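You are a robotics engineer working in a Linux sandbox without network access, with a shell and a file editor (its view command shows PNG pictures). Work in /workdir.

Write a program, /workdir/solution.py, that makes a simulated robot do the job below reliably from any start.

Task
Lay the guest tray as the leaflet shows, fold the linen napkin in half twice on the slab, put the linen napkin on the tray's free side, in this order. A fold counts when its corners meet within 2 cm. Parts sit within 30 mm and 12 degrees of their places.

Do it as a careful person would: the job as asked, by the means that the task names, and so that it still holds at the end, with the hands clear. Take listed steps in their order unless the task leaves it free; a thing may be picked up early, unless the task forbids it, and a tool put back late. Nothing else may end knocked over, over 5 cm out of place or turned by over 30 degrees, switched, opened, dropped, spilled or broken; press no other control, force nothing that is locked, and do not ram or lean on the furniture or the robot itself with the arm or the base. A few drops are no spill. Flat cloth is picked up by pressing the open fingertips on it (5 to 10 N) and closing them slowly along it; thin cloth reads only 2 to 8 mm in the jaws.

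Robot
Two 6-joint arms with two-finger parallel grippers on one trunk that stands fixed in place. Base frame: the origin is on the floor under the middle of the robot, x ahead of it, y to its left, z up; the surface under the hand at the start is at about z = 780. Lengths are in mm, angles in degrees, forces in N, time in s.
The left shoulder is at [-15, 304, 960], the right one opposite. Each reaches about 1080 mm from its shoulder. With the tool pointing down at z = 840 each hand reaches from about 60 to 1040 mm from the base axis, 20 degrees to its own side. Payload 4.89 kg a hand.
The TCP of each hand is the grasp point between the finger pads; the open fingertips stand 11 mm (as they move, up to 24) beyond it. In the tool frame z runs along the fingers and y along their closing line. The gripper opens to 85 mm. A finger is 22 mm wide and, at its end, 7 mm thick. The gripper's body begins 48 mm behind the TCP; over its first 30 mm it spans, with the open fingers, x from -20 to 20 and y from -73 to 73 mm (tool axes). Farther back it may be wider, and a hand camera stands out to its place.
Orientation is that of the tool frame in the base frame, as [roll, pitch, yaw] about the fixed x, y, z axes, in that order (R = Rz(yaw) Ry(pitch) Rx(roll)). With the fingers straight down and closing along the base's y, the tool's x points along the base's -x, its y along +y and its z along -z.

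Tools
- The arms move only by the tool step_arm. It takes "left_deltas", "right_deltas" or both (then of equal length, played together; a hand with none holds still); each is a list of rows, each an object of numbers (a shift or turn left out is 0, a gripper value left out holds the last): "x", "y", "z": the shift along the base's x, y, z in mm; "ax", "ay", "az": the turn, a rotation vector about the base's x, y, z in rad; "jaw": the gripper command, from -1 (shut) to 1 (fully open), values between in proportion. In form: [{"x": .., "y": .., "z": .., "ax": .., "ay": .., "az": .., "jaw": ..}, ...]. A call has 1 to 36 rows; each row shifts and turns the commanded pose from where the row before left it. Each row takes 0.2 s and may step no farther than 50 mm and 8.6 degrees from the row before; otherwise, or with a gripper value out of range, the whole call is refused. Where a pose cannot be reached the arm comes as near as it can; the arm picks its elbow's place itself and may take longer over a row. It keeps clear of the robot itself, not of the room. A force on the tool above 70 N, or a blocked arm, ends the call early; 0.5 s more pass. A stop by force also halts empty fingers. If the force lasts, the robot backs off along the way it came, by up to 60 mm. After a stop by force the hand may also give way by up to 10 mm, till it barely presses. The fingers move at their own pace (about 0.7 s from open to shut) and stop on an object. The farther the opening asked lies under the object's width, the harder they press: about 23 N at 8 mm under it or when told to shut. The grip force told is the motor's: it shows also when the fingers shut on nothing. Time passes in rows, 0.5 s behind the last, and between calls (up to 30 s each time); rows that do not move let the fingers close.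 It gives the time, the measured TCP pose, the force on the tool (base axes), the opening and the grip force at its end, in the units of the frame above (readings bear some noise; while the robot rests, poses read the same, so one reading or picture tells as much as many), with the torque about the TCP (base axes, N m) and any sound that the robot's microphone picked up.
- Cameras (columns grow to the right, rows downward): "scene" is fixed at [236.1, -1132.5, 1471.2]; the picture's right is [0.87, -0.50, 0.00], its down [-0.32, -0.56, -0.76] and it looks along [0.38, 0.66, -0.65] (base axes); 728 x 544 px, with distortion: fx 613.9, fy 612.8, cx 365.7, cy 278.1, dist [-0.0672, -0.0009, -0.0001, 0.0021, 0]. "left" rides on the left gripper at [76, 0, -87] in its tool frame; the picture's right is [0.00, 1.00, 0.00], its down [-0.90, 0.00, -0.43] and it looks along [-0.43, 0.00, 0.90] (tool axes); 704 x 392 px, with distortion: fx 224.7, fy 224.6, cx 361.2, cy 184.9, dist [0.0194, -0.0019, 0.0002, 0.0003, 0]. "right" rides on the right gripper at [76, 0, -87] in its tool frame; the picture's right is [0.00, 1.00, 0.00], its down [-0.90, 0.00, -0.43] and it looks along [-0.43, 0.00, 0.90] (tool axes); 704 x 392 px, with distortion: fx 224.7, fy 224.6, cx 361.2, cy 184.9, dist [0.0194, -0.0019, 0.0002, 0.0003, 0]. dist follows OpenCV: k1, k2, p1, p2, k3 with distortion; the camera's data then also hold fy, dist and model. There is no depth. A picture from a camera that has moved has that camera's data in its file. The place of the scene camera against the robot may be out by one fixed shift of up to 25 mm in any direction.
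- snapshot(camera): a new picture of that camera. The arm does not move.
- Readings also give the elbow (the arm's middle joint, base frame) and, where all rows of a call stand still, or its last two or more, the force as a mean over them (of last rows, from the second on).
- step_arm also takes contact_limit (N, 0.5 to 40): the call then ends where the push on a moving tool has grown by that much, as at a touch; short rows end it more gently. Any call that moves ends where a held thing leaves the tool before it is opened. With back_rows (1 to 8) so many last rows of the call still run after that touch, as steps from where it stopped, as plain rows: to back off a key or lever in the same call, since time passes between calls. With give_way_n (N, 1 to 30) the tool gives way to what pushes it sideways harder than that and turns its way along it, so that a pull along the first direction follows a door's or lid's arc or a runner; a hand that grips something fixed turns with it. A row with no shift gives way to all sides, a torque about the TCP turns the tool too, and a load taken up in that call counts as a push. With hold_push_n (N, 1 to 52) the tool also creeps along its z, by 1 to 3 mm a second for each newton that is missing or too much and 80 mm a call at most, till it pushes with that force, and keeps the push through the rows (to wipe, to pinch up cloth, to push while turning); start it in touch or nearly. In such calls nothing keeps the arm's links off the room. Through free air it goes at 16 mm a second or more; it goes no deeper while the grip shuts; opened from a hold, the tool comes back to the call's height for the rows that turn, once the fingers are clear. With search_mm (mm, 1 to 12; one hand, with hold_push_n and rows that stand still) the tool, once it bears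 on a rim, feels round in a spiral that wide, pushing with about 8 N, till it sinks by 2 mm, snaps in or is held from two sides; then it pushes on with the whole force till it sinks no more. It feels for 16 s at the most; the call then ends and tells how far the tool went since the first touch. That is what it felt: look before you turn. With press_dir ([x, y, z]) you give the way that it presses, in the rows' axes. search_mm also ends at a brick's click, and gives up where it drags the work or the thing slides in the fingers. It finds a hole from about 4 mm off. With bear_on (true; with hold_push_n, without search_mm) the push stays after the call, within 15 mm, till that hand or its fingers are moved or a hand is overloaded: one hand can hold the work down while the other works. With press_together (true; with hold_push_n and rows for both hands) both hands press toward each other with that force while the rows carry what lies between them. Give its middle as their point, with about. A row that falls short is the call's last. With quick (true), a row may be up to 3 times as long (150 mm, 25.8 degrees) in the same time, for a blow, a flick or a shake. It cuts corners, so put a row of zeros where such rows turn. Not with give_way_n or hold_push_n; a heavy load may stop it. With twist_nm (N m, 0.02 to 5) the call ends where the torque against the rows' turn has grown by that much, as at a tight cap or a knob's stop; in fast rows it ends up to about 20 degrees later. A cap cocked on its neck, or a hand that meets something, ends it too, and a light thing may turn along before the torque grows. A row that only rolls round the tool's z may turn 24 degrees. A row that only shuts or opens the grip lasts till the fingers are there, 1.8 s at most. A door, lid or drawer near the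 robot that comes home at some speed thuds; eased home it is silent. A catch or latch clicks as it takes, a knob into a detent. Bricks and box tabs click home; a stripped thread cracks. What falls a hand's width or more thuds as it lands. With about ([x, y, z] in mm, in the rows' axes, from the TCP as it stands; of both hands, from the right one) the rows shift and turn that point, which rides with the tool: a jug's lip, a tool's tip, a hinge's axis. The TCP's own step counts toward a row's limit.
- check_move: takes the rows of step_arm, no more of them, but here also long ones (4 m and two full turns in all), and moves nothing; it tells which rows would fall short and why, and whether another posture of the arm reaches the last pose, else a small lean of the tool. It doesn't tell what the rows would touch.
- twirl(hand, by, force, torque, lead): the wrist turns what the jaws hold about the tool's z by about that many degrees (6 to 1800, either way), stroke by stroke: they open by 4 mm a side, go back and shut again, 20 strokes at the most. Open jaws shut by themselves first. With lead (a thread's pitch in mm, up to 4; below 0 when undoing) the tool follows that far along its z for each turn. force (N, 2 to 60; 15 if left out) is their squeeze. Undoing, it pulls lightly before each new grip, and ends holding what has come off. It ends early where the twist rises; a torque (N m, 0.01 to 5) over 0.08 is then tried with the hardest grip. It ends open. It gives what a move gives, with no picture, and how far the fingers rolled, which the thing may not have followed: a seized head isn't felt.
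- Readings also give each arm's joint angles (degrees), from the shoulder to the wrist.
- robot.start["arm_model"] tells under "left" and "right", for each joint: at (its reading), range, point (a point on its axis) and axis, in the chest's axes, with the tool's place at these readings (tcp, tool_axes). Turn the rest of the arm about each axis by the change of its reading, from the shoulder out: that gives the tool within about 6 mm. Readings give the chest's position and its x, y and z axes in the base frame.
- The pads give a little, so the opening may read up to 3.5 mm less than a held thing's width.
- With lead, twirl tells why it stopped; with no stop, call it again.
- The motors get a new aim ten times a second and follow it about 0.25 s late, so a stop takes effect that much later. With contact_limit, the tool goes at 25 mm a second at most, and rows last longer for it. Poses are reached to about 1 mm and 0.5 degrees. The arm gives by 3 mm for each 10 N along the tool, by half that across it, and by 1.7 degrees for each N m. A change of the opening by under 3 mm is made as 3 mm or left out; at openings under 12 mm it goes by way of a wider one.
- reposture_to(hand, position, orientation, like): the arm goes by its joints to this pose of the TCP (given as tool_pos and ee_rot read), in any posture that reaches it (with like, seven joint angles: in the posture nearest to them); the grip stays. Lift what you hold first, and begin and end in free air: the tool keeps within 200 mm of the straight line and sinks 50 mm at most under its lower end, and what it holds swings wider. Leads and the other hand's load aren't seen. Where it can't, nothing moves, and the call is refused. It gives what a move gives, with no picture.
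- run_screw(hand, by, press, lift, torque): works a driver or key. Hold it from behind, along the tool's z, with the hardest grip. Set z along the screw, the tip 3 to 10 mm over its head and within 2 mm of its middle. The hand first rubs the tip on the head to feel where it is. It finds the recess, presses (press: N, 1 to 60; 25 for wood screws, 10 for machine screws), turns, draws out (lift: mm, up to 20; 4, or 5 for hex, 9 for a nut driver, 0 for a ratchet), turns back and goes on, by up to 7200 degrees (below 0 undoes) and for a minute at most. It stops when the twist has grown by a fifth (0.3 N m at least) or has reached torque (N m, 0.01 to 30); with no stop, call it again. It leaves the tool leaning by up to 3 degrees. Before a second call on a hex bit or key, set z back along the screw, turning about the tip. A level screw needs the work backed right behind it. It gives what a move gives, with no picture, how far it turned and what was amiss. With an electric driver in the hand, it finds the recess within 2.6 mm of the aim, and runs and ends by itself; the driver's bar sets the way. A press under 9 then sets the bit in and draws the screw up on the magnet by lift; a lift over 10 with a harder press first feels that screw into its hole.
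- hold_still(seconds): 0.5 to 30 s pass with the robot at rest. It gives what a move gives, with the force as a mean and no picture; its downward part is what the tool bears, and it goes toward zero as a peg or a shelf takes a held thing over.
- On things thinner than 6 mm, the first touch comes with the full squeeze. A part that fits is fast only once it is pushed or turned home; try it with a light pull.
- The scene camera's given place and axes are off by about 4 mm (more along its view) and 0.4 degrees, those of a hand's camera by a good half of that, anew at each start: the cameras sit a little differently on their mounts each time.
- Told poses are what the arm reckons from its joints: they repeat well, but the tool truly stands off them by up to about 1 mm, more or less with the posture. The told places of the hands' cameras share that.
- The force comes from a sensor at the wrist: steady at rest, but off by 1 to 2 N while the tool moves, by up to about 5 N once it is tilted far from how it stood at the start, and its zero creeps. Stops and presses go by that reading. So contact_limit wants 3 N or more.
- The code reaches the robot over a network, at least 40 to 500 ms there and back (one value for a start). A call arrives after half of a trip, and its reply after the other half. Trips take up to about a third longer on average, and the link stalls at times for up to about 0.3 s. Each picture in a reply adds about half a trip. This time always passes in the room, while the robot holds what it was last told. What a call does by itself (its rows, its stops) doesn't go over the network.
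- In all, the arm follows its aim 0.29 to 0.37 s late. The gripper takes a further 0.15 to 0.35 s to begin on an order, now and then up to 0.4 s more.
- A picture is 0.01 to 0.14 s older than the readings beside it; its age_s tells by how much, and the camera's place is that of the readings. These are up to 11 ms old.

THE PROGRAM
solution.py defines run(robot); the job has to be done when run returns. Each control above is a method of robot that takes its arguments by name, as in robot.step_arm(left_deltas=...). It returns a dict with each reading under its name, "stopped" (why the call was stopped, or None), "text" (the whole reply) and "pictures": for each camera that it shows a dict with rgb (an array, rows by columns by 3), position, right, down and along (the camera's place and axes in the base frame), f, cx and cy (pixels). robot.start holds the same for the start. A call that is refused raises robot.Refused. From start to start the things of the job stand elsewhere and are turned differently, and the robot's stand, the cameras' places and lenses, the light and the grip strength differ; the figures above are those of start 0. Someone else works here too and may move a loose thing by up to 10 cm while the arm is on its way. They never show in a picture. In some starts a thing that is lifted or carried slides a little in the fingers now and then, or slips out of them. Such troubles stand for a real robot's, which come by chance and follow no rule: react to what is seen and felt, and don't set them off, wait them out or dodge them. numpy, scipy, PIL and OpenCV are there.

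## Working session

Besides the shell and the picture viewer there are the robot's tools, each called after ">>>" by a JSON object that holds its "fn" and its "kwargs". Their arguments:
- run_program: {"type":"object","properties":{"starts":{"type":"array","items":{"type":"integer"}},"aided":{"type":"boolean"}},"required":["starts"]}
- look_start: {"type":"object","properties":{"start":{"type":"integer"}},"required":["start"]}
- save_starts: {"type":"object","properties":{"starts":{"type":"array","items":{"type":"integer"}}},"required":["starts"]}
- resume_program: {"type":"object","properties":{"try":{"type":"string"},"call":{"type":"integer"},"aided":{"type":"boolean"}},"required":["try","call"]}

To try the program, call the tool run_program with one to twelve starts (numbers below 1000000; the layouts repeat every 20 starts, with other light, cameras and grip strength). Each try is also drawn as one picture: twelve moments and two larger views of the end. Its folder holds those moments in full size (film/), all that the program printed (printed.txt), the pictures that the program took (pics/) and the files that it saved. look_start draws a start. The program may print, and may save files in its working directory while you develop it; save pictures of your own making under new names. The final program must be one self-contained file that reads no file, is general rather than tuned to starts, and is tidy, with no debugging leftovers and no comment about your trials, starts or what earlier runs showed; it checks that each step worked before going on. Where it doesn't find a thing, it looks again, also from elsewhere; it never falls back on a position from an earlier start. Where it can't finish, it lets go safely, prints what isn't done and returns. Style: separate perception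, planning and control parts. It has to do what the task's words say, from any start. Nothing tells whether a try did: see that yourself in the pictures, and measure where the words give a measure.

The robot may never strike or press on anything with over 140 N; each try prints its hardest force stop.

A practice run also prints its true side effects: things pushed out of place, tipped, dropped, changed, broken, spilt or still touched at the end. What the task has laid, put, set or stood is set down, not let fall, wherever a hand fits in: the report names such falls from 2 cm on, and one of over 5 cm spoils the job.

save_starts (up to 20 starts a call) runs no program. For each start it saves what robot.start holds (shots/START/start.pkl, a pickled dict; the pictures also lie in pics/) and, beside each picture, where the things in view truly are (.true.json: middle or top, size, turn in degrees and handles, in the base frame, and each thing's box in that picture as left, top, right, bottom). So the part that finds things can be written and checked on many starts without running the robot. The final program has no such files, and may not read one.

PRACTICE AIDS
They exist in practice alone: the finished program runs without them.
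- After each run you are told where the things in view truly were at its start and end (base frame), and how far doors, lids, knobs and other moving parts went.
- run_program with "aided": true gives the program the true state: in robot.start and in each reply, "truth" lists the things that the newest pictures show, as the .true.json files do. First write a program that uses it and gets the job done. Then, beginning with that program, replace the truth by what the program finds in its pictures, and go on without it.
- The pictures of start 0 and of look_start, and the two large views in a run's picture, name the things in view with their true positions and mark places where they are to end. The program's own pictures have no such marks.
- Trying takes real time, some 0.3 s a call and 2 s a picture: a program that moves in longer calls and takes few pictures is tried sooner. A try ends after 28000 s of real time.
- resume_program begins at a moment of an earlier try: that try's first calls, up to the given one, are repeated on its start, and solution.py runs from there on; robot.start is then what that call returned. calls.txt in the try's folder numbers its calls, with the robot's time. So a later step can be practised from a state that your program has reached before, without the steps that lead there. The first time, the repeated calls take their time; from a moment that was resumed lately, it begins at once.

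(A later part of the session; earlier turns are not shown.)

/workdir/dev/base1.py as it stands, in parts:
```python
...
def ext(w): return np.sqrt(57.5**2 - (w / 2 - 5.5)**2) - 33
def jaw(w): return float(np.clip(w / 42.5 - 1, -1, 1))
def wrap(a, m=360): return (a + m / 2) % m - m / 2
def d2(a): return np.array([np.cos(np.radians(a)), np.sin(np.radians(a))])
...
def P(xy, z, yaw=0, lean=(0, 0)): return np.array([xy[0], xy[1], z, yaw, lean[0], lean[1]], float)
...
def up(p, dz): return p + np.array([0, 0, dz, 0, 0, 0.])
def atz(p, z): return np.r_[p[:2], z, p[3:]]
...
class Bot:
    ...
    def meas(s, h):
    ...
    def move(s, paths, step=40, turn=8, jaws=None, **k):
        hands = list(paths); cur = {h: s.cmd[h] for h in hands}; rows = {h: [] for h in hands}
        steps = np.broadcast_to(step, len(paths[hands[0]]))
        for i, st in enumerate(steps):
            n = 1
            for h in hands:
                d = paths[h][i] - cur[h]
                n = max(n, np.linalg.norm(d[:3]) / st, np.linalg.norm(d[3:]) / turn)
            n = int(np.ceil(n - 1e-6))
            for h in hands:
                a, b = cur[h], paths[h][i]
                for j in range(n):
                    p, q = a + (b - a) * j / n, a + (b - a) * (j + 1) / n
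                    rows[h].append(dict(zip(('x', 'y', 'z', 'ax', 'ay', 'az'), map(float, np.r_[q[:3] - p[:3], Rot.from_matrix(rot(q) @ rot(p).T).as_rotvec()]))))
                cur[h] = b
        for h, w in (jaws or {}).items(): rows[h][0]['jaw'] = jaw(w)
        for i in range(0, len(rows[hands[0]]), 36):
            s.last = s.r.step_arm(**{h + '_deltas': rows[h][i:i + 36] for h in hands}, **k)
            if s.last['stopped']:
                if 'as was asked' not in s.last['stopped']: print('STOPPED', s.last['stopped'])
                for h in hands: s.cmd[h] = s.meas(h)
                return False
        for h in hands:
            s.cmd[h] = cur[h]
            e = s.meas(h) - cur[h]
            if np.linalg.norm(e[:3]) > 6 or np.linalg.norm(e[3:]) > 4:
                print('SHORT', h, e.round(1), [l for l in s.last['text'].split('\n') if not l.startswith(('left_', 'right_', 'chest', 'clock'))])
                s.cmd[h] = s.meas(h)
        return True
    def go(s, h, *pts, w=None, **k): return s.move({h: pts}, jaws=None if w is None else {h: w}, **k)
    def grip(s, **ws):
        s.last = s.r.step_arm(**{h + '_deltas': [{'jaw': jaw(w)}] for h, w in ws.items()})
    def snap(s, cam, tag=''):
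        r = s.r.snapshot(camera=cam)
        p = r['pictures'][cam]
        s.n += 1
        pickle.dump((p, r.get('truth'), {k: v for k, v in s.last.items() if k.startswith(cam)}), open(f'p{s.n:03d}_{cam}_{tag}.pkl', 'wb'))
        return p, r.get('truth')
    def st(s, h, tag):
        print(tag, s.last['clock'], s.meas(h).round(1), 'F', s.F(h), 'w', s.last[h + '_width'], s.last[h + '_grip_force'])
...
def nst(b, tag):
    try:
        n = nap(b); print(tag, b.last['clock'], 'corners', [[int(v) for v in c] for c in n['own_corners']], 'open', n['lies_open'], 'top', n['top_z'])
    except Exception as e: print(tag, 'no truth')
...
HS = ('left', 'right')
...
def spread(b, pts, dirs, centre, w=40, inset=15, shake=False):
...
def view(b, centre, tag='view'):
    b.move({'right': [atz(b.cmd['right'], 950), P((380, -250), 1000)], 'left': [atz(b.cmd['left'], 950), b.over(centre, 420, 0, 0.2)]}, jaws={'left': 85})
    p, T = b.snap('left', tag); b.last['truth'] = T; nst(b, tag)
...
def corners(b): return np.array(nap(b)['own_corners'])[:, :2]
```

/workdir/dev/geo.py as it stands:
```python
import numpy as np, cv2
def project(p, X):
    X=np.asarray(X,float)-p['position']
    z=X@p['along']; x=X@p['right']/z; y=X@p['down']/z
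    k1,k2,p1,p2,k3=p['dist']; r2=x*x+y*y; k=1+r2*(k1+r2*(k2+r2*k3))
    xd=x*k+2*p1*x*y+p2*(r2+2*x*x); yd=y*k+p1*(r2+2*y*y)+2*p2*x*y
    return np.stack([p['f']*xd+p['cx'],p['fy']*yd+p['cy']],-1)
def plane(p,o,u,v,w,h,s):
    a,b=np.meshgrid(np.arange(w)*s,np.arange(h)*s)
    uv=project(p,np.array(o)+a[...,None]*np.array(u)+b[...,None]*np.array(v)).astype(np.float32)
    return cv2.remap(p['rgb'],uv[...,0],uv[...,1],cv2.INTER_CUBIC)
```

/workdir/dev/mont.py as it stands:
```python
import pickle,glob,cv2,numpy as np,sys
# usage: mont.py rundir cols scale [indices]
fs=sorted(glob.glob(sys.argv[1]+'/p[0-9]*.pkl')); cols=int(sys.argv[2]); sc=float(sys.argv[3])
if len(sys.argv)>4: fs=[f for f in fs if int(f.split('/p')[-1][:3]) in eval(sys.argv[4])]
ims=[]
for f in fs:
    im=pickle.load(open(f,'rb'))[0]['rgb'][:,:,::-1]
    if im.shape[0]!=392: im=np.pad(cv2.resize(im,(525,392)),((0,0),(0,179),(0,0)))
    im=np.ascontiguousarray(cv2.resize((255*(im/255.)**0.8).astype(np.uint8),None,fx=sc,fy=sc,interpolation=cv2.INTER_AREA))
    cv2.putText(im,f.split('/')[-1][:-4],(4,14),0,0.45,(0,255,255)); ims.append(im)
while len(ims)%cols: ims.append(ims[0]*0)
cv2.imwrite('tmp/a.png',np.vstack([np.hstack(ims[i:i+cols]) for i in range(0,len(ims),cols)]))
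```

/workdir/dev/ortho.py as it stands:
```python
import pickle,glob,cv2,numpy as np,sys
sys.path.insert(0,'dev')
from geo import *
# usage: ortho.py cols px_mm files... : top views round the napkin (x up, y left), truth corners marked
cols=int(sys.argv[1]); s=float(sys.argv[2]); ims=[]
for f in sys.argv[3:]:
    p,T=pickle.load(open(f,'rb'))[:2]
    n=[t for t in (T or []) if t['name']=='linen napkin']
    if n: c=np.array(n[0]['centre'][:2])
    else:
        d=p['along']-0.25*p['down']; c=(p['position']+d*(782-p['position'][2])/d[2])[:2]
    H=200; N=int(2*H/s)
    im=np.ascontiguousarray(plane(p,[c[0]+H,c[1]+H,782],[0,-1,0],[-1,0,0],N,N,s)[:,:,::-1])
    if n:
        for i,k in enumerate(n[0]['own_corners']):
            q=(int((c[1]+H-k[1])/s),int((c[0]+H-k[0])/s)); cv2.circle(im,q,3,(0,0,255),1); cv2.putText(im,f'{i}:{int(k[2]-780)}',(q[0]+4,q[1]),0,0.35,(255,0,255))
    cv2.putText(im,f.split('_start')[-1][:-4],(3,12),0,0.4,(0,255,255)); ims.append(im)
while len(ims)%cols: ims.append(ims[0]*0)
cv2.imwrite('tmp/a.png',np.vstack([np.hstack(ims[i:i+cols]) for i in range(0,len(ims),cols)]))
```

View /workdir/tmp/a.png

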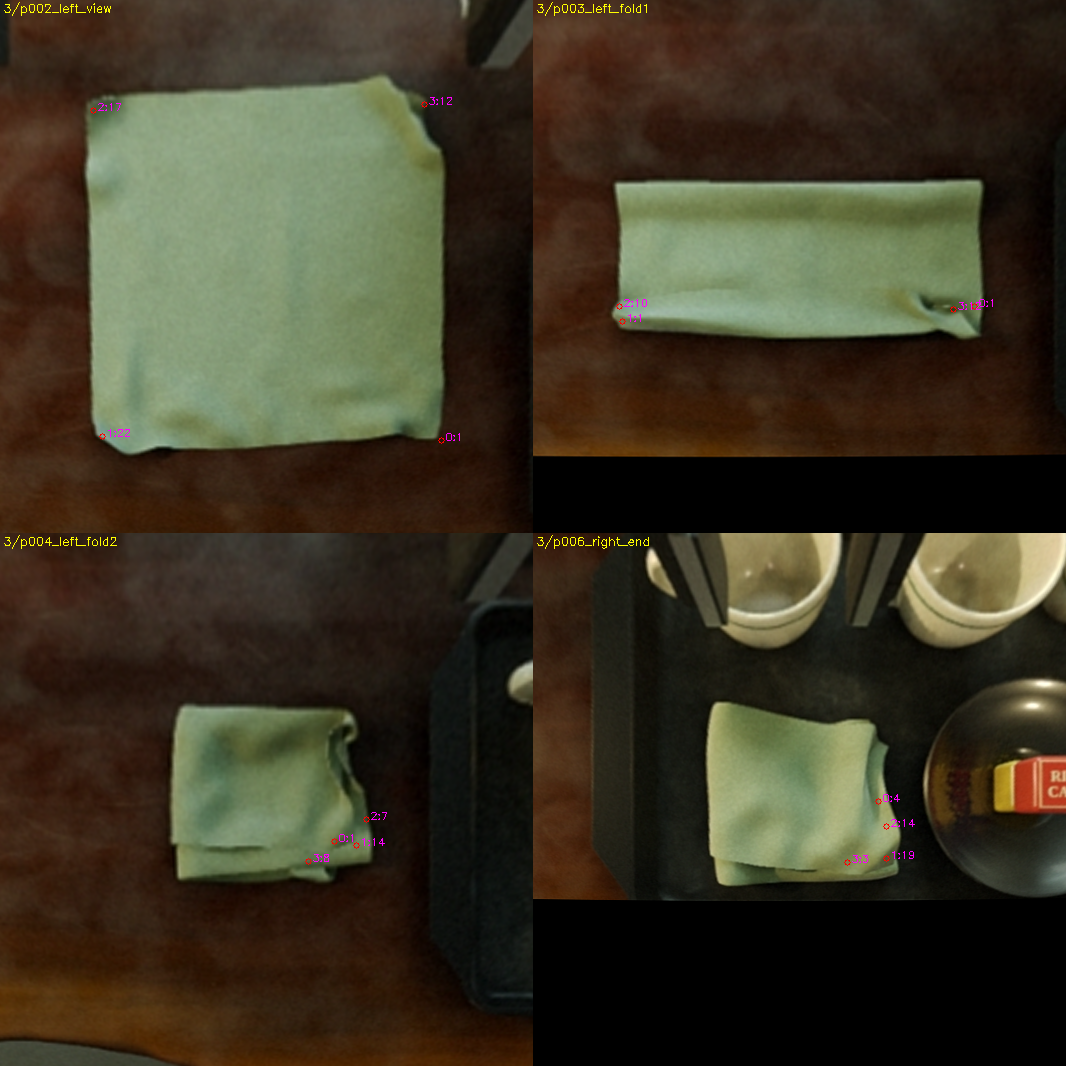

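```bash
cd /workdir
grep -n "" runs/011_start3/calls.txt | sed -n 100,108p
cat >> dev/base1.py <<'EOF'
def pinch2(b, grips, w=40, f=7):
    hs = list(grips)
    b.move({h: [atz(b.cmd[h], max(b.cmd[h][2], 880)), atz(grips[h], 880), atz(grips[h], 780 + ext(w) + 5)] for h in hs}, jaws={h: w for h in hs}, step=[40, 40, 20])
    ws = [w] * 2 + list(np.arange(w - 7, 11, -7)) + [0] * 2
    b.last = b.r.step_arm(**{h + '_deltas': [{'jaw': jaw(x)} for x in ws] for h in hs}, hold_push_n=f)
    for h in hs:
        b.cmd[h] = b.meas(h); b.st(h, 'pinched')
def drape(p, u, high, reach, lean=40, end=10):
    """poses from pinch p: up, then forward along u and down"""
    out = []
    for s, z, l in ((-0.0, high, 0), (30, high - 2, 0.1), (reach * 0.5, high * 0.6, 0.5), (reach * 0.85, end + 15, 0.9), (reach, end, 1)):
        q = p.copy(); a = np.radians(lean * l)
        q[4:] = -u * lean * l; q[:2] += u * (s + 24 * np.sin(a)); q[2] = 781 + z + 24 * np.cos(a)
        out.append(q)
    return out
EOF
cat > dev/c1.py <<'EOF'
def run(robot):
    b = Bot(robot)
    b.last['truth'] = b.snap('left', 'flat')[1]
    b.go('left', P((700, 400), 880, -90, (0, -45)), P((700, 345), 835, -90, (0, -45))); b.snap('left', 'side')
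    b.go('left', P((700, 400), 900, -90, (0, -45)), P((600, 350), 900, -90))
    u = np.array([1., 0]); v = np.array([0, 1.]); m = np.array([587, 197.])
    g = {'left': P(m + v * 115, 0, -90), 'right': P(m - v * 115, 0, 90)}
    pinch2(b, g, 45); nst(b, 'pinched')
    D = {h: drape(b.cmd[h], -u, 125, 150) for h in HS}
    b.move({h: D[h][:1] for h in HS}, step=20); nst(b, 'up'); b.snap('scene', 'up')
    b.move({h: D[h][1:] for h in HS}, step=15); nst(b, 'down')
    b.grip(left=20, right=20)
    b.move({h: [b.cmd[h] + np.r_[-u * 22, 20, 0, 0, 0], atz(b.cmd[h], 900) + np.r_[-u * 22, 0, 0, 0, 0]] for h in HS}, step=15)
    view(b, (500, 200), 'fold1')
    c = corners(b); m = np.array([c[:, 0].mean() - 62, c[:, 1].mean()])
    b.go('left', P((400, 550), 1050))
    pinch2(b, {'right': P(m, 0, 0)}, 55, 9); nst(b, 'pinched')
    D = drape(b.cmd['right'], -v, 120, 120)
    b.go('right', D[0], step=20); nst(b, 'up'); b.snap('scene', 'up'); b.st('right', 'up')
    b.go('right', *D[1:], step=15); nst(b, 'down')
    b.grip(right=25)
    b.go('right', b.cmd['right'] + np.r_[-v * 22, 20, 0, 0, 0], atz(b.cmd['right'], 900) + np.r_[-v * 22, 0, 0, 0, 0], step=15)
    view(b, (500, 150), 'fold2')
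EOF
cat dev/base1.py dev/c1.py > solution.py
```

```text
100:100 239.8 s step_arm
101:101 241.3 s step_arm
102:102 244.9 s step_arm
103:103 245.1 s snapshot
104:104 250.2 s step_arm
105:105 259.4 s step_arm
106:106 268.2 s step_arm
107:107 273.0 s step_arm
108:108 275.5 s step_arm
```

>>> {"fn": "resume_program", "kwargs": {"try": "runs/011_start3", "call": 102, "aided": true}}

```text
start 3: the program ran to its end; ended at 297 s after 23 calls; force stops 0; side effects: none; picture: runs/012_start3/film.png
truly, at the start (base frame, mm): guest tray middle [500.0, -210.0, 792.0], turned -90.0 degrees; teacup middle [754.0, -524.0, 811.0], turned -20.0 degrees; teacup middle [637.0, 139.0, 811.0], turned -175.0 degrees; creamer middle [724.0, -338.0, 813.0], turned -72.0 degrees; tea saucer middle [464.0, 150.0, 791.0], turned -92.0 degrees; wrapped tea cake middle [693.0, -261.0, 791.0], turned -104.0 degrees; wrapped rice cake middle [705.0, -176.0, 791.0], turned -112.0 degrees; linen napkin middle [424.0, -621.0, 797.0], its own corners [[438.0, -617.0, 781.0], [397.0, -699.0, 781.0], [471.0, -711.0, 781.0], [480.0, -490.0, 781.0]], 34% lying open; slab top [820.0, -100.0, 780.0], turned -90.0 degrees; tray's free side top [452.0, -125.0, 782.0], turned -90.0 degrees; leaflet middle [881.0, -160.0, 913.0], turned -88.0 degrees; tower post middle [580.0, -840.0, 894.0], turned -90.0 degrees
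truly, at the end (base frame, mm): guest tray middle [500.0, -210.0, 792.0], turned -90.0 degrees; teacup middle [581.0, -229.0, 814.0], turned 91.0 degrees; teacup middle [581.0, -101.0, 814.0], turned 90.0 degrees; creamer middle [593.0, -341.0, 816.0], turned -91.0 degrees; tea saucer middle [447.0, -299.0, 794.0], turned -93.0 degrees; wrapped tea cake middle [447.0, -299.0, 800.0], turned -90.0 degrees; wrapped rice cake middle [446.0, -298.0, 822.0], turned -90.0 degrees; linen napkin middle [512.0, 169.0, 793.0], its own corners [[435.0, 223.0, 802.0], [514.0, 206.0, 791.0], [509.0, 241.0, 785.0], [610.0, 189.0, 791.0]], 23% lying open; slab top [820.0, -100.0, 780.0], turned -90.0 degrees; large cup middle [639.0, 608.0, 814.0], turned 58.0 degrees
he robot's body; short by 15.0 mm and 0.0 degrees)", "left joints allow a turn about the tool's z of: [80.0, -270.0]", "right joints allow a turn about the tool's z of: [220.0, -130.0]"]
SHORT right [  43.6  332.7 -142.5   90.3   38.     0.1] ["left hand out of reach, approached as far as the arm can: row 1 (row 1: the arm would meet the robot's body; short by 29.0 mm and 0.0 degrees)", "left joints allow a turn about the tool's z of: [80.0, -260.0]", "right joints allow a turn about the tool's z of: [220.0, -130.0]"]
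SHORT left [ -47.3  110.5 -285.9  -89.7   36.    -0.1] ["left hand out of reach, approached as far as the arm can: row 1 (row 1: the arm would meet the robot's body; short by 29.0 mm and 0.0 degrees)", "left joints allow a turn about the tool's z of: [80.0, -260.0]", "right joints allow a turn about the tool's z of: [220.0, -130.0]"]
fold1 275.2 corners [[472, 106, 781], [524, 323, 781], [553, 364, 791], [672, 177, 791]] open 0.55 top 811.0
SHORT left [  44.7 -239.5 -222.9  -89.7   36.    -0.1] ["left hand out of reach, approached as far as the arm can: row 1 (row 1: the arm would meet the robot's body; short by 25.0 mm and 7.0 degrees)", "left joints allow a turn about the tool's z of: [80.0, -260.0]"]
pinched 285.9 [493.9 242.4 806.5  -0.2   0.2   0.1] F [ 1.32 -2.46  8.56] w 3.6 29.2
pinched 285.9 corners [[450, 130, 781], [517, 311, 781], [539, 345, 794], [655, 170, 791]] open 0.47 top 815.0
up 288.0 corners [[447, 260, 787], [505, 232, 814], [489, 306, 789], [606, 194, 792]] open 0.23 top 910.0
up 288.0 [492.9 242.6 920.6  -0.1  -0.5   0. ] F [ 0.2  0.5 -1.6] w 3.6 28.4
down 291.8 corners [[436, 219, 805], [514, 205, 792], [511, 239, 797], [610, 189, 791]] open 0.22 top 826.0
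SHORT right [113.4 334.8 -91.2  -0.   -0.4  40. ] ["left hand out of reach, approached as far as the arm can: row 1 (row 1: the arm would meet the robot's body; short by 31.0 mm and 0.0 degrees)", "left joints allow a turn about the tool's z of: [80.0, -260.0]", "right joints allow a turn about the tool's z of: [140.0, -200.0]"]
SHORT left [ -47.5  160.8 -285.9  -89.7   36.    -0.1] ["left hand out of reach, approached as far as the arm can: row 1 (row 1: the arm would meet the robot's body; short by 31.0 mm and 0.0 degrees)", "left joints allow a turn about the tool's z of: [80.0, -260.0]", "right joints allow a turn about the tool's z of: [140.0, -200.0]"]
fold2 296.5 corners [[435, 223, 802], [514, 206, 791], [509, 241, 785], [610, 189, 791]] open 0.23 top 821.0
```

```bash
cd /workdir; python3 dev/mont.py runs/012_start3 1 1 "(2,)"; mv tmp/a.png tmp/b.png;  python3 dev/ortho.py 2 0.75 runs/012_start3/p*fold*.pkl; python3 -c "
import cv2,numpy as np,glob,pickle
a=cv2.imread('tmp/a.png')[80:450]; b=cv2.imread('tmp/b.png')[::-1,::-1][60:,130:580]
s=[cv2.resize(pickle.load(open(f,'rb'))[0]['rgb'][300:500,20:205,::-1],(308,332)) for f in sorted(glob.glob('runs/012_start3/p*scene*.pkl'))]
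cv2.imwrite('tmp/a.png',np.vstack([a,np.hstack([b]+s)]))"
```

```text
(no output)
```

View /workdir/tmp/a.png

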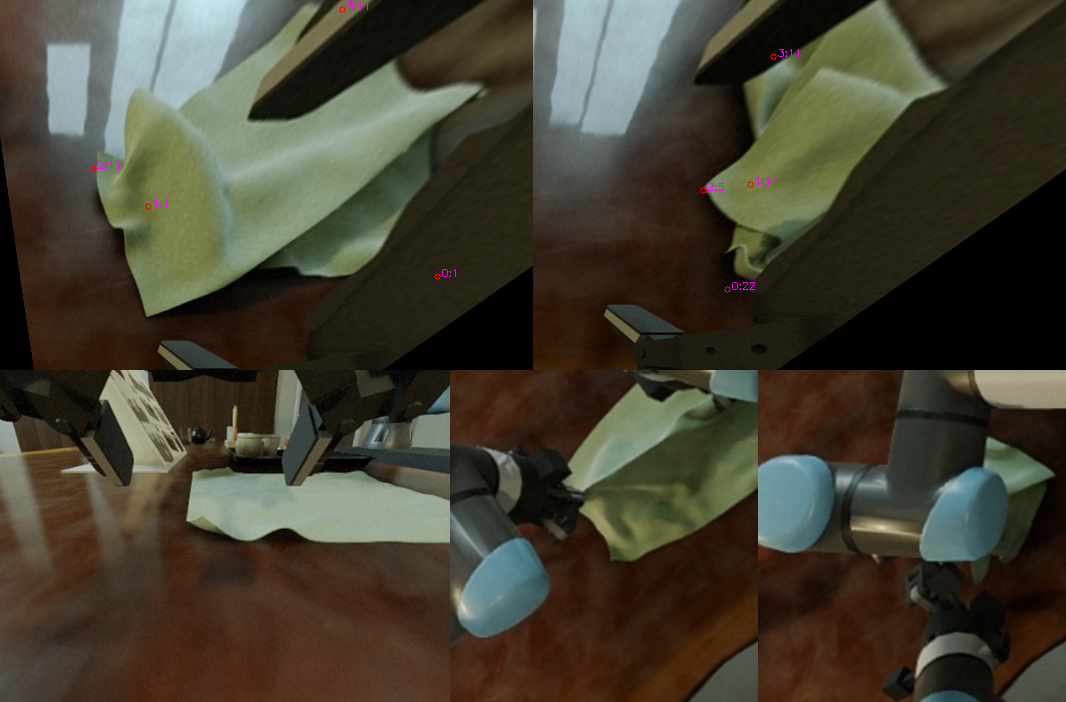

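```bash
cd /workdir; head -12 runs/012_start3/printed.txt | cut -c1-260
```

```text
pinched 265.1 [586.9 310.7 805.  -89.8   0.1   0.3] F [-1.48 -0.36  6.87] w 2.0 28.8
pinched 265.1 [587.3  82.9 805.7  90.2   0.5  -0.4] F [-0.68  0.68  6.61] w 8.9 8.2
pinched 265.1 corners [[479, 60, 781], [480, 321, 802], [696, 330, 794], [699, 76, 792]] open 0.85 top 802.0
STOPPED stopped in row 5 (right hand): the held thing left the tool; the commanded pose is now the measured one
up 266.7 corners [[471, 89, 781], [522, 343, 795], [656, 350, 790], [698, 98, 791]] open 0.72 top 872.0
SHORT left [22.9 -0.3 15.4  0.1 -4.  -0. ] ["left hand out of reach, approached as far as the arm can: row 16 (row 16: the arm would meet the robot's body; short by 13.0 mm and 2.0 degrees)", "left joints allow a turn about the tool's z of: [80.0, -270.0]", "r
SHORT right [12.  -0.6  7.4  0.1 -2.   0.1] ["left hand out of reach, approached as far as the arm can: row 16 (row 16: the arm would meet the robot's body; short by 13.0 mm and 2.0 degrees)", "left joints allow a turn about the tool's z of: [80.0, -270.0]", "
down 271.0 corners [[472, 106, 781], [523, 323, 781], [553, 362, 791], [672, 177, 791]] open 0.54 top 815.0
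SHORT left [ 22.    0.  -75.3   0.    0.    0. ] ["left hand out of reach, approached as far as the arm can: row 1 (row 1: the arm would meet the robot's body; short by 15.0 mm and 0.0 degrees)", "left joints allow a turn about the tool's z of: [80.0, -270.0]"
SHORT right [ 11.7   0.6 -72.9   0.    0.    0. ] ["left hand out of reach, approached as far as the arm can: row 1 (row 1: the arm would meet the robot's body; short by 15.0 mm and 0.0 degrees)", "left joints allow a turn about the tool's z of: [80.0, -270.0]
SHORT right [  43.6  332.7 -142.5   90.3   38.     0.1] ["left hand out of reach, approached as far as the arm can: row 1 (row 1: the arm would meet the robot's body; short by 29.0 mm and 0.0 degrees)", "left joints allow a turn about the tool's z of: [80.0, -
SHORT left [ -47.3  110.5 -285.9  -89.7   36.    -0.1] ["left hand out of reach, approached as far as the arm can: row 1 (row 1: the arm would meet the robot's body; short by 29.0 mm and 0.0 degrees)", "left joints allow a turn about the tool's z of: [80.0, -2
```

```bash
cd /workdir
python3 - <<'EOF'
s=open('dev/base1.py').read()
s=s.replace("""    for h in hs:
        b.cmd[h] = b.meas(h); b.st(h, 'pinched')
def drape""","""    print([l for l in b.last['text'].split('\\n') if not l.startswith(('left', 'right', 'chest'))], [b.last[h + '_width'] for h in hs])
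    for h in hs: b.cmd[h] = b.meas(h)
    b.grip(**{h: 0 for h in hs})
    for h in hs: b.st(h, 'pinched')
def drape""")
s=s.replace("[l for l in s.last['text'].split('\\n') if not l.startswith(('left_', 'right_', 'chest', 'clock'))])","[l[-90:] for l in s.last['text'].split('\\n') if 'reach' in l])")
open('dev/base1.py','w').write(s)
EOF
cat > dev/c1.py <<'EOF'
def run(robot):
    b = Bot(robot)
    b.last['truth'] = b.snap('left', 'flat')[1]
    u = np.array([1., 0]); v = np.array([0, 1.]); m = np.array([587, 197.])
    g = {'left': P(m + v * 113, 0, -90), 'right': P(m - v * 113, 0, 90)}
    pinch2(b, g, 45); nst(b, 'pinched')
    b.move({h: [up(b.cmd[h], 150), up(b.cmd[h], 150) + np.r_[u * 70, 0, 0, 0, 0]] for h in HS}, step=20); nst(b, 'up')
    D = {h: drape(b.cmd[h] + np.r_[-u * 15, 0, 0, 0, 0], -u, 100, 130, 20) for h in HS}
    b.move({h: D[h][:2] for h in HS}, step=15); nst(b, 'touch'); b.snap('scene', 'up')
    b.move({h: D[h][2:] for h in HS}, step=15); nst(b, 'down')
    b.grip(left=20, right=20)
    b.move({h: [b.cmd[h] + np.r_[-u * 10, 25, 0, 0, 0], P(b.cmd[h], 900, b.cmd[h][3])] for h in HS}, step=15)
    view(b, (560, 200), 'fold1')
    c = corners(b); m = np.array([c[:, 0].mean() - 62, c[:, 1].mean()])
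    b.go('left', P((400, 550), 1050))
    pinch2(b, {'right': P(m, 0, 0)}, 55, 9); nst(b, 'pinched')
    D = drape(b.cmd['right'], -v, 100, 125, 25)
    b.go('right', D[0], step=20); nst(b, 'up'); b.snap('scene', 'up'); b.st('right', 'up')
    b.go('right', *D[1:], step=15); nst(b, 'down')
    b.grip(right=25)
    b.go('right', b.cmd['right'] + np.r_[-v * 12, 25, 0, 0, 0], atz(b.cmd['right'], 900) + np.r_[-v * 12, 0, 0, 0, 0], step=15)
    view(b, (560, 150), 'fold2')
EOF
cat dev/base1.py dev/c1.py > solution.py
```

```text
(no output)
```

>>> {"fn": "resume_program", "kwargs": {"try": "runs/011_start3", "call": 102, "aided": true}}

```text
start 3: the program ran to its end; ended at 303 s after 23 calls; force stops 0; side effects: none; picture: runs/013_start3/film.png
truly, at the start (base frame, mm): guest tray middle [500.0, -210.0, 792.0], turned -90.0 degrees; teacup middle [754.0, -524.0, 811.0], turned -20.0 degrees; teacup middle [637.0, 139.0, 811.0], turned -175.0 degrees; creamer middle [724.0, -338.0, 813.0], turned -72.0 degrees; tea saucer middle [464.0, 150.0, 791.0], turned -92.0 degrees; wrapped tea cake middle [693.0, -261.0, 791.0], turned -104.0 degrees; wrapped rice cake middle [705.0, -176.0, 791.0], turned -112.0 degrees; linen napkin middle [424.0, -621.0, 797.0], its own corners [[438.0, -617.0, 781.0], [397.0, -699.0, 781.0], [471.0, -711.0, 781.0], [480.0, -490.0, 781.0]], 34% lying open; slab top [820.0, -100.0, 780.0], turned -90.0 degrees; tray's free side top [452.0, -125.0, 782.0], turned -90.0 degrees; leaflet middle [881.0, -160.0, 913.0], turned -88.0 degrees; tower post middle [580.0, -840.0, 894.0], turned -90.0 degrees
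truly, at the end (base frame, mm): guest tray middle [500.0, -210.0, 792.0], turned -90.0 degrees; teacup middle [581.0, -229.0, 814.0], turned 91.0 degrees; teacup middle [581.0, -101.0, 814.0], turned 90.0 degrees; creamer middle [593.0, -341.0, 816.0], turned -91.0 degrees; tea saucer middle [447.0, -299.0, 794.0], turned -93.0 degrees; wrapped tea cake middle [447.0, -299.0, 800.0], turned -90.0 degrees; wrapped rice cake middle [446.0, -298.0, 822.0], turned -90.0 degrees; linen napkin middle [562.0, 121.0, 787.0], its own corners [[611.0, 116.0, 781.0], [569.0, 198.0, 781.0], [623.0, 195.0, 786.0], [610.0, 120.0, 783.0]], 28% lying open; slab top [820.0, -100.0, 780.0], turned -90.0 degrees; tray's free side top [452.0, -125.0, 782.0], turned -90.0 degrees
['clock: 258.6'] [2.0, 6.3]
pinched 259.6 [587.  310.  805.3 -90.   -0.    0.3] F [-1.63 -0.55  6.92] w 2.0 27.9
pinched 259.6 [587.3  83.9 805.5  90.    0.3  -0.2] F [-1.54 -0.35  7.48] w 6.3 3.5
pinched 259.6 corners [[475, 64, 781], [479, 322, 802], [696, 328, 794], [698, 76, 792]] open 0.84 top 804.0
up 262.8 corners [[667, 66, 805], [640, 324, 818], [675, 328, 813], [671, 72, 817]] open 0.11 top 941.0
touch 265.1 corners [[648, 73, 781], [615, 313, 790], [678, 317, 786], [660, 76, 781]] open 0.25 top 889.0
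down 268.3 corners [[618, 62, 793], [594, 302, 781], [628, 329, 796], [621, 77, 807]] open 0.47 top 807.0
fold1 275.6 corners [[619, 63, 793], [594, 302, 781], [629, 328, 798], [622, 77, 807]] open 0.49 top 807.0
['clock: 288.3'] [9.9]
pinched 289.4 [555.2 191.9 805.8   0.1   0.5   0. ] F [ 0.61 -1.35  8.24] w 9.9 26.6
pinched 289.4 corners [[616, 79, 793], [592, 289, 781], [623, 310, 803], [618, 94, 808]] open 0.42 top 808.0
up 291.2 corners [[613, 134, 781], [580, 245, 781], [630, 254, 781], [610, 144, 793]] open 0.24 top 898.0
up 291.2 [554.8 191.9 900.6   0.1  -0.2  -0.1] F [-0.7  0.1  0.1] w 7.6 19.9
down 294.9 corners [[611, 116, 781], [569, 198, 781], [623, 194, 785], [610, 119, 783]] open 0.27 top 814.0
fold2 302.7 corners [[611, 116, 781], [569, 198, 781], [623, 195, 786], [610, 120, 783]] open 0.28 top 809.0
```

```bash
cd /workdir; cat > tmp/f.sh <<'EOF'
python3 dev/ortho.py 2 0.75 runs/$1/p*fold*.pkl; python3 -c "
import cv2,numpy as np,glob,pickle
a=cv2.imread('tmp/a.png')[80:450]
s=[cv2.resize(pickle.load(open(f,'rb'))[0]['rgb'][300:500,20:205,::-1],(342,370)) for f in sorted(glob.glob('runs/$1/p*scene*.pkl'))]
cv2.imwrite('tmp/a.png',np.hstack([a]+s))"
EOF
sh tmp/f.sh 013_start3
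```

```text
(no output)
```

View /workdir/tmp/a.png

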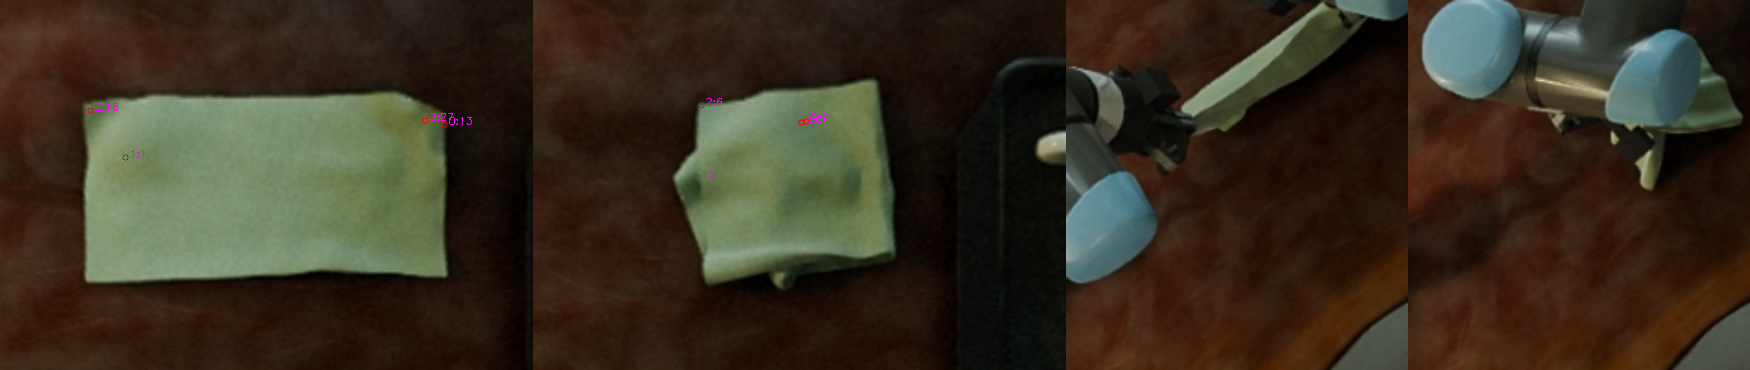

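```bash
cd /workdir
cat >> dev/base1.py <<'EOF'
def touch(b, h, p, z0=786, f=3):
    b.go(h, atz(b.cmd[h], max(b.cmd[h][2], 850)), atz(p, 850), atz(p, z0 + 24), w=0)
    b.go(h, atz(p, 798), step=1.0, contact_limit=f)
    b.st(h, 'touch')
EOF
cat > dev/c1.py <<'EOF'
def run(robot):
    b = Bot(robot)
    b.last['truth'] = b.snap('left', 'flat')[1]
    def stroke(h, c, a, dz):
        touch(b, h, P(np.array(c) - d2(a) * 55, 0, wrap(a + 90, 180)))
        p = up(b.cmd[h], dz)
        b.go(h, p, p + np.r_[d2(a) * 70, 0, 0, 0, 0], step=8); b.st(h, 'stroked'); nst(b, 'stroked')
        b.go(h, atz(b.cmd[h], 850)); nst(b, 'after')
    touch(b, 'left', P((587, 290), 0, -90), f=5)
    stroke('right', (718, 68), -40, 0)
    b.go('left', atz(b.cmd['left'], 850))
    touch(b, 'right', P((587, 100), 0, 90), f=5)
    stroke('left', (718, 330), 40, 3)
    stroke('left', (458, 330), 140, 1)
    view(b, (587, 200), 'fold0')
    b.go('left', P((700, 400), 880, -90, (0, -45)), P((700, 345), 835, -90, (0, -45))); b.snap('left', 'side')
    b.go('left', P((700, 400), 900, -90, (0, -45)), P((600, 350), 900, -90))
    nst(b, 'later')
EOF
cat dev/base1.py dev/c1.py > solution.py
```

```text
(no output)
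```

>>> {"fn": "resume_program", "kwargs": {"try": "runs/011_start3", "call": 102, "aided": true}}

```text
start 3: the program ran to its end; ended at 299 s after 23 calls; force stops 0; side effects: none; picture: runs/014_start3/film.png
truly, at the start (base frame, mm): guest tray middle [500.0, -210.0, 792.0], turned -90.0 degrees; teacup middle [754.0, -524.0, 811.0], turned -20.0 degrees; teacup middle [637.0, 139.0, 811.0], turned -175.0 degrees; creamer middle [724.0, -338.0, 813.0], turned -72.0 degrees; tea saucer middle [464.0, 150.0, 791.0], turned -92.0 degrees; wrapped tea cake middle [693.0, -261.0, 791.0], turned -104.0 degrees; wrapped rice cake middle [705.0, -176.0, 791.0], turned -112.0 degrees; linen napkin middle [424.0, -621.0, 797.0], its own corners [[438.0, -617.0, 781.0], [397.0, -699.0, 781.0], [471.0, -711.0, 781.0], [480.0, -490.0, 781.0]], 34% lying open; slab top [820.0, -100.0, 780.0], turned -90.0 degrees; tray's free side top [452.0, -125.0, 782.0], turned -90.0 degrees; leaflet middle [881.0, -160.0, 913.0], turned -88.0 degrees; tower post middle [580.0, -840.0, 894.0], turned -90.0 degrees
truly, at the end (base frame, mm): guest tray middle [500.0, -210.0, 792.0], turned -90.0 degrees; teacup middle [581.0, -229.0, 814.0], turned 91.0 degrees; teacup middle [581.0, -101.0, 814.0], turned 90.0 degrees; creamer middle [593.0, -341.0, 816.0], turned -91.0 degrees; tea saucer middle [447.0, -299.0, 794.0], turned -93.0 degrees; wrapped tea cake middle [447.0, -299.0, 800.0], turned -90.0 degrees; wrapped rice cake middle [446.0, -298.0, 822.0], turned -90.0 degrees; linen napkin middle [610.0, 180.0, 781.0], its own corners [[497.0, 44.0, 781.0], [463.0, 292.0, 796.0], [717.0, 315.0, 791.0], [750.0, 70.0, 788.0]], 92% lying open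; slab top [820.0, -100.0, 780.0], turned -90.0 degrees; tray's free side top [452.0, -125.0, 782.0], turned -90.0 degrees
touch 252.4 [587.5 290.  805.1 -89.6  -0.    0.1] F [ 0.1 -0.3  1.2] w 0.0 23.0
touch 259.0 [676.1 104.2 805.1  50.2  -0.   -0.4] F [0.1 0.4 2. ] w 0.0 22.3
stroked 261.8 [729.7  59.3 805.6  50.2  -0.1  -0.3] F [-0.2  1.2  1.5] w 0.0 22.2
stroked 261.8 corners [[496, 46, 781], [473, 288, 802], [714, 304, 797], [753, 60, 785]] open 0.91 top 802.0
after 263.1 corners [[496, 45, 781], [470, 290, 801], [711, 310, 797], [750, 70, 788]] open 0.91 top 801.0
touch 269.1 [587.5 100.2 805.   89.8  -0.1   0.1] F [0.1 0.8 1.1] w 0.0 22.4
touch 273.6 [676.1 294.3 805.3 -50.    0.1  -0. ] F [-0.1  0.3  0.8] w 0.0 23.5
stroked 276.4 [729.6 338.8 808.2 -50.    0.1  -0.1] F [-0.5 -0.9 -0.3] w 0.0 23.1
stroked 276.4 corners [[497, 44, 781], [470, 290, 801], [717, 315, 791], [750, 70, 787]] open 0.91 top 801.0
after 277.6 corners [[497, 44, 781], [470, 290, 801], [717, 315, 791], [750, 70, 787]] open 0.91 top 801.0
touch 283.6 [499.9 295.1 805.4  49.9  -0.    0. ] F [-0.5 -0.1  0.2] w 0.0 23.8
stroked 286.5 [446.  340.  806.1  49.9   0.1  -0.1] F [ 0.  -0.3 -0.3] w 0.0 23.3
stroked 286.5 corners [[497, 44, 781], [463, 292, 796], [717, 315, 791], [750, 70, 788]] open 0.92 top 796.0
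after 287.7 corners [[497, 44, 781], [463, 292, 796], [717, 315, 791], [750, 70, 788]] open 0.92 top 796.0
fold0 291.9 corners [[497, 44, 781], [463, 292, 796], [717, 315, 791], [750, 70, 788]] open 0.92 top 796.0
later 298.8 corners [[497, 44, 781], [463, 292, 796], [717, 315, 791], [750, 70, 788]] open 0.92 top 796.0
```

```bash
cd /workdir; python3 dev/mont.py runs/014_start3 1 1 "(3,)"; mv tmp/a.png tmp/b.png;  python3 dev/ortho.py 1 0.8 runs/014_start3/p*fold*.pkl; python3 -c "
import cv2,numpy as np,glob,pickle
a=cv2.imread('tmp/a.png')[54:446]; b=cv2.imread('tmp/b.png')[::-1,::-1]
cv2.imwrite('tmp/a.png',np.hstack([a,b]))"
```

```text
(no output)
```

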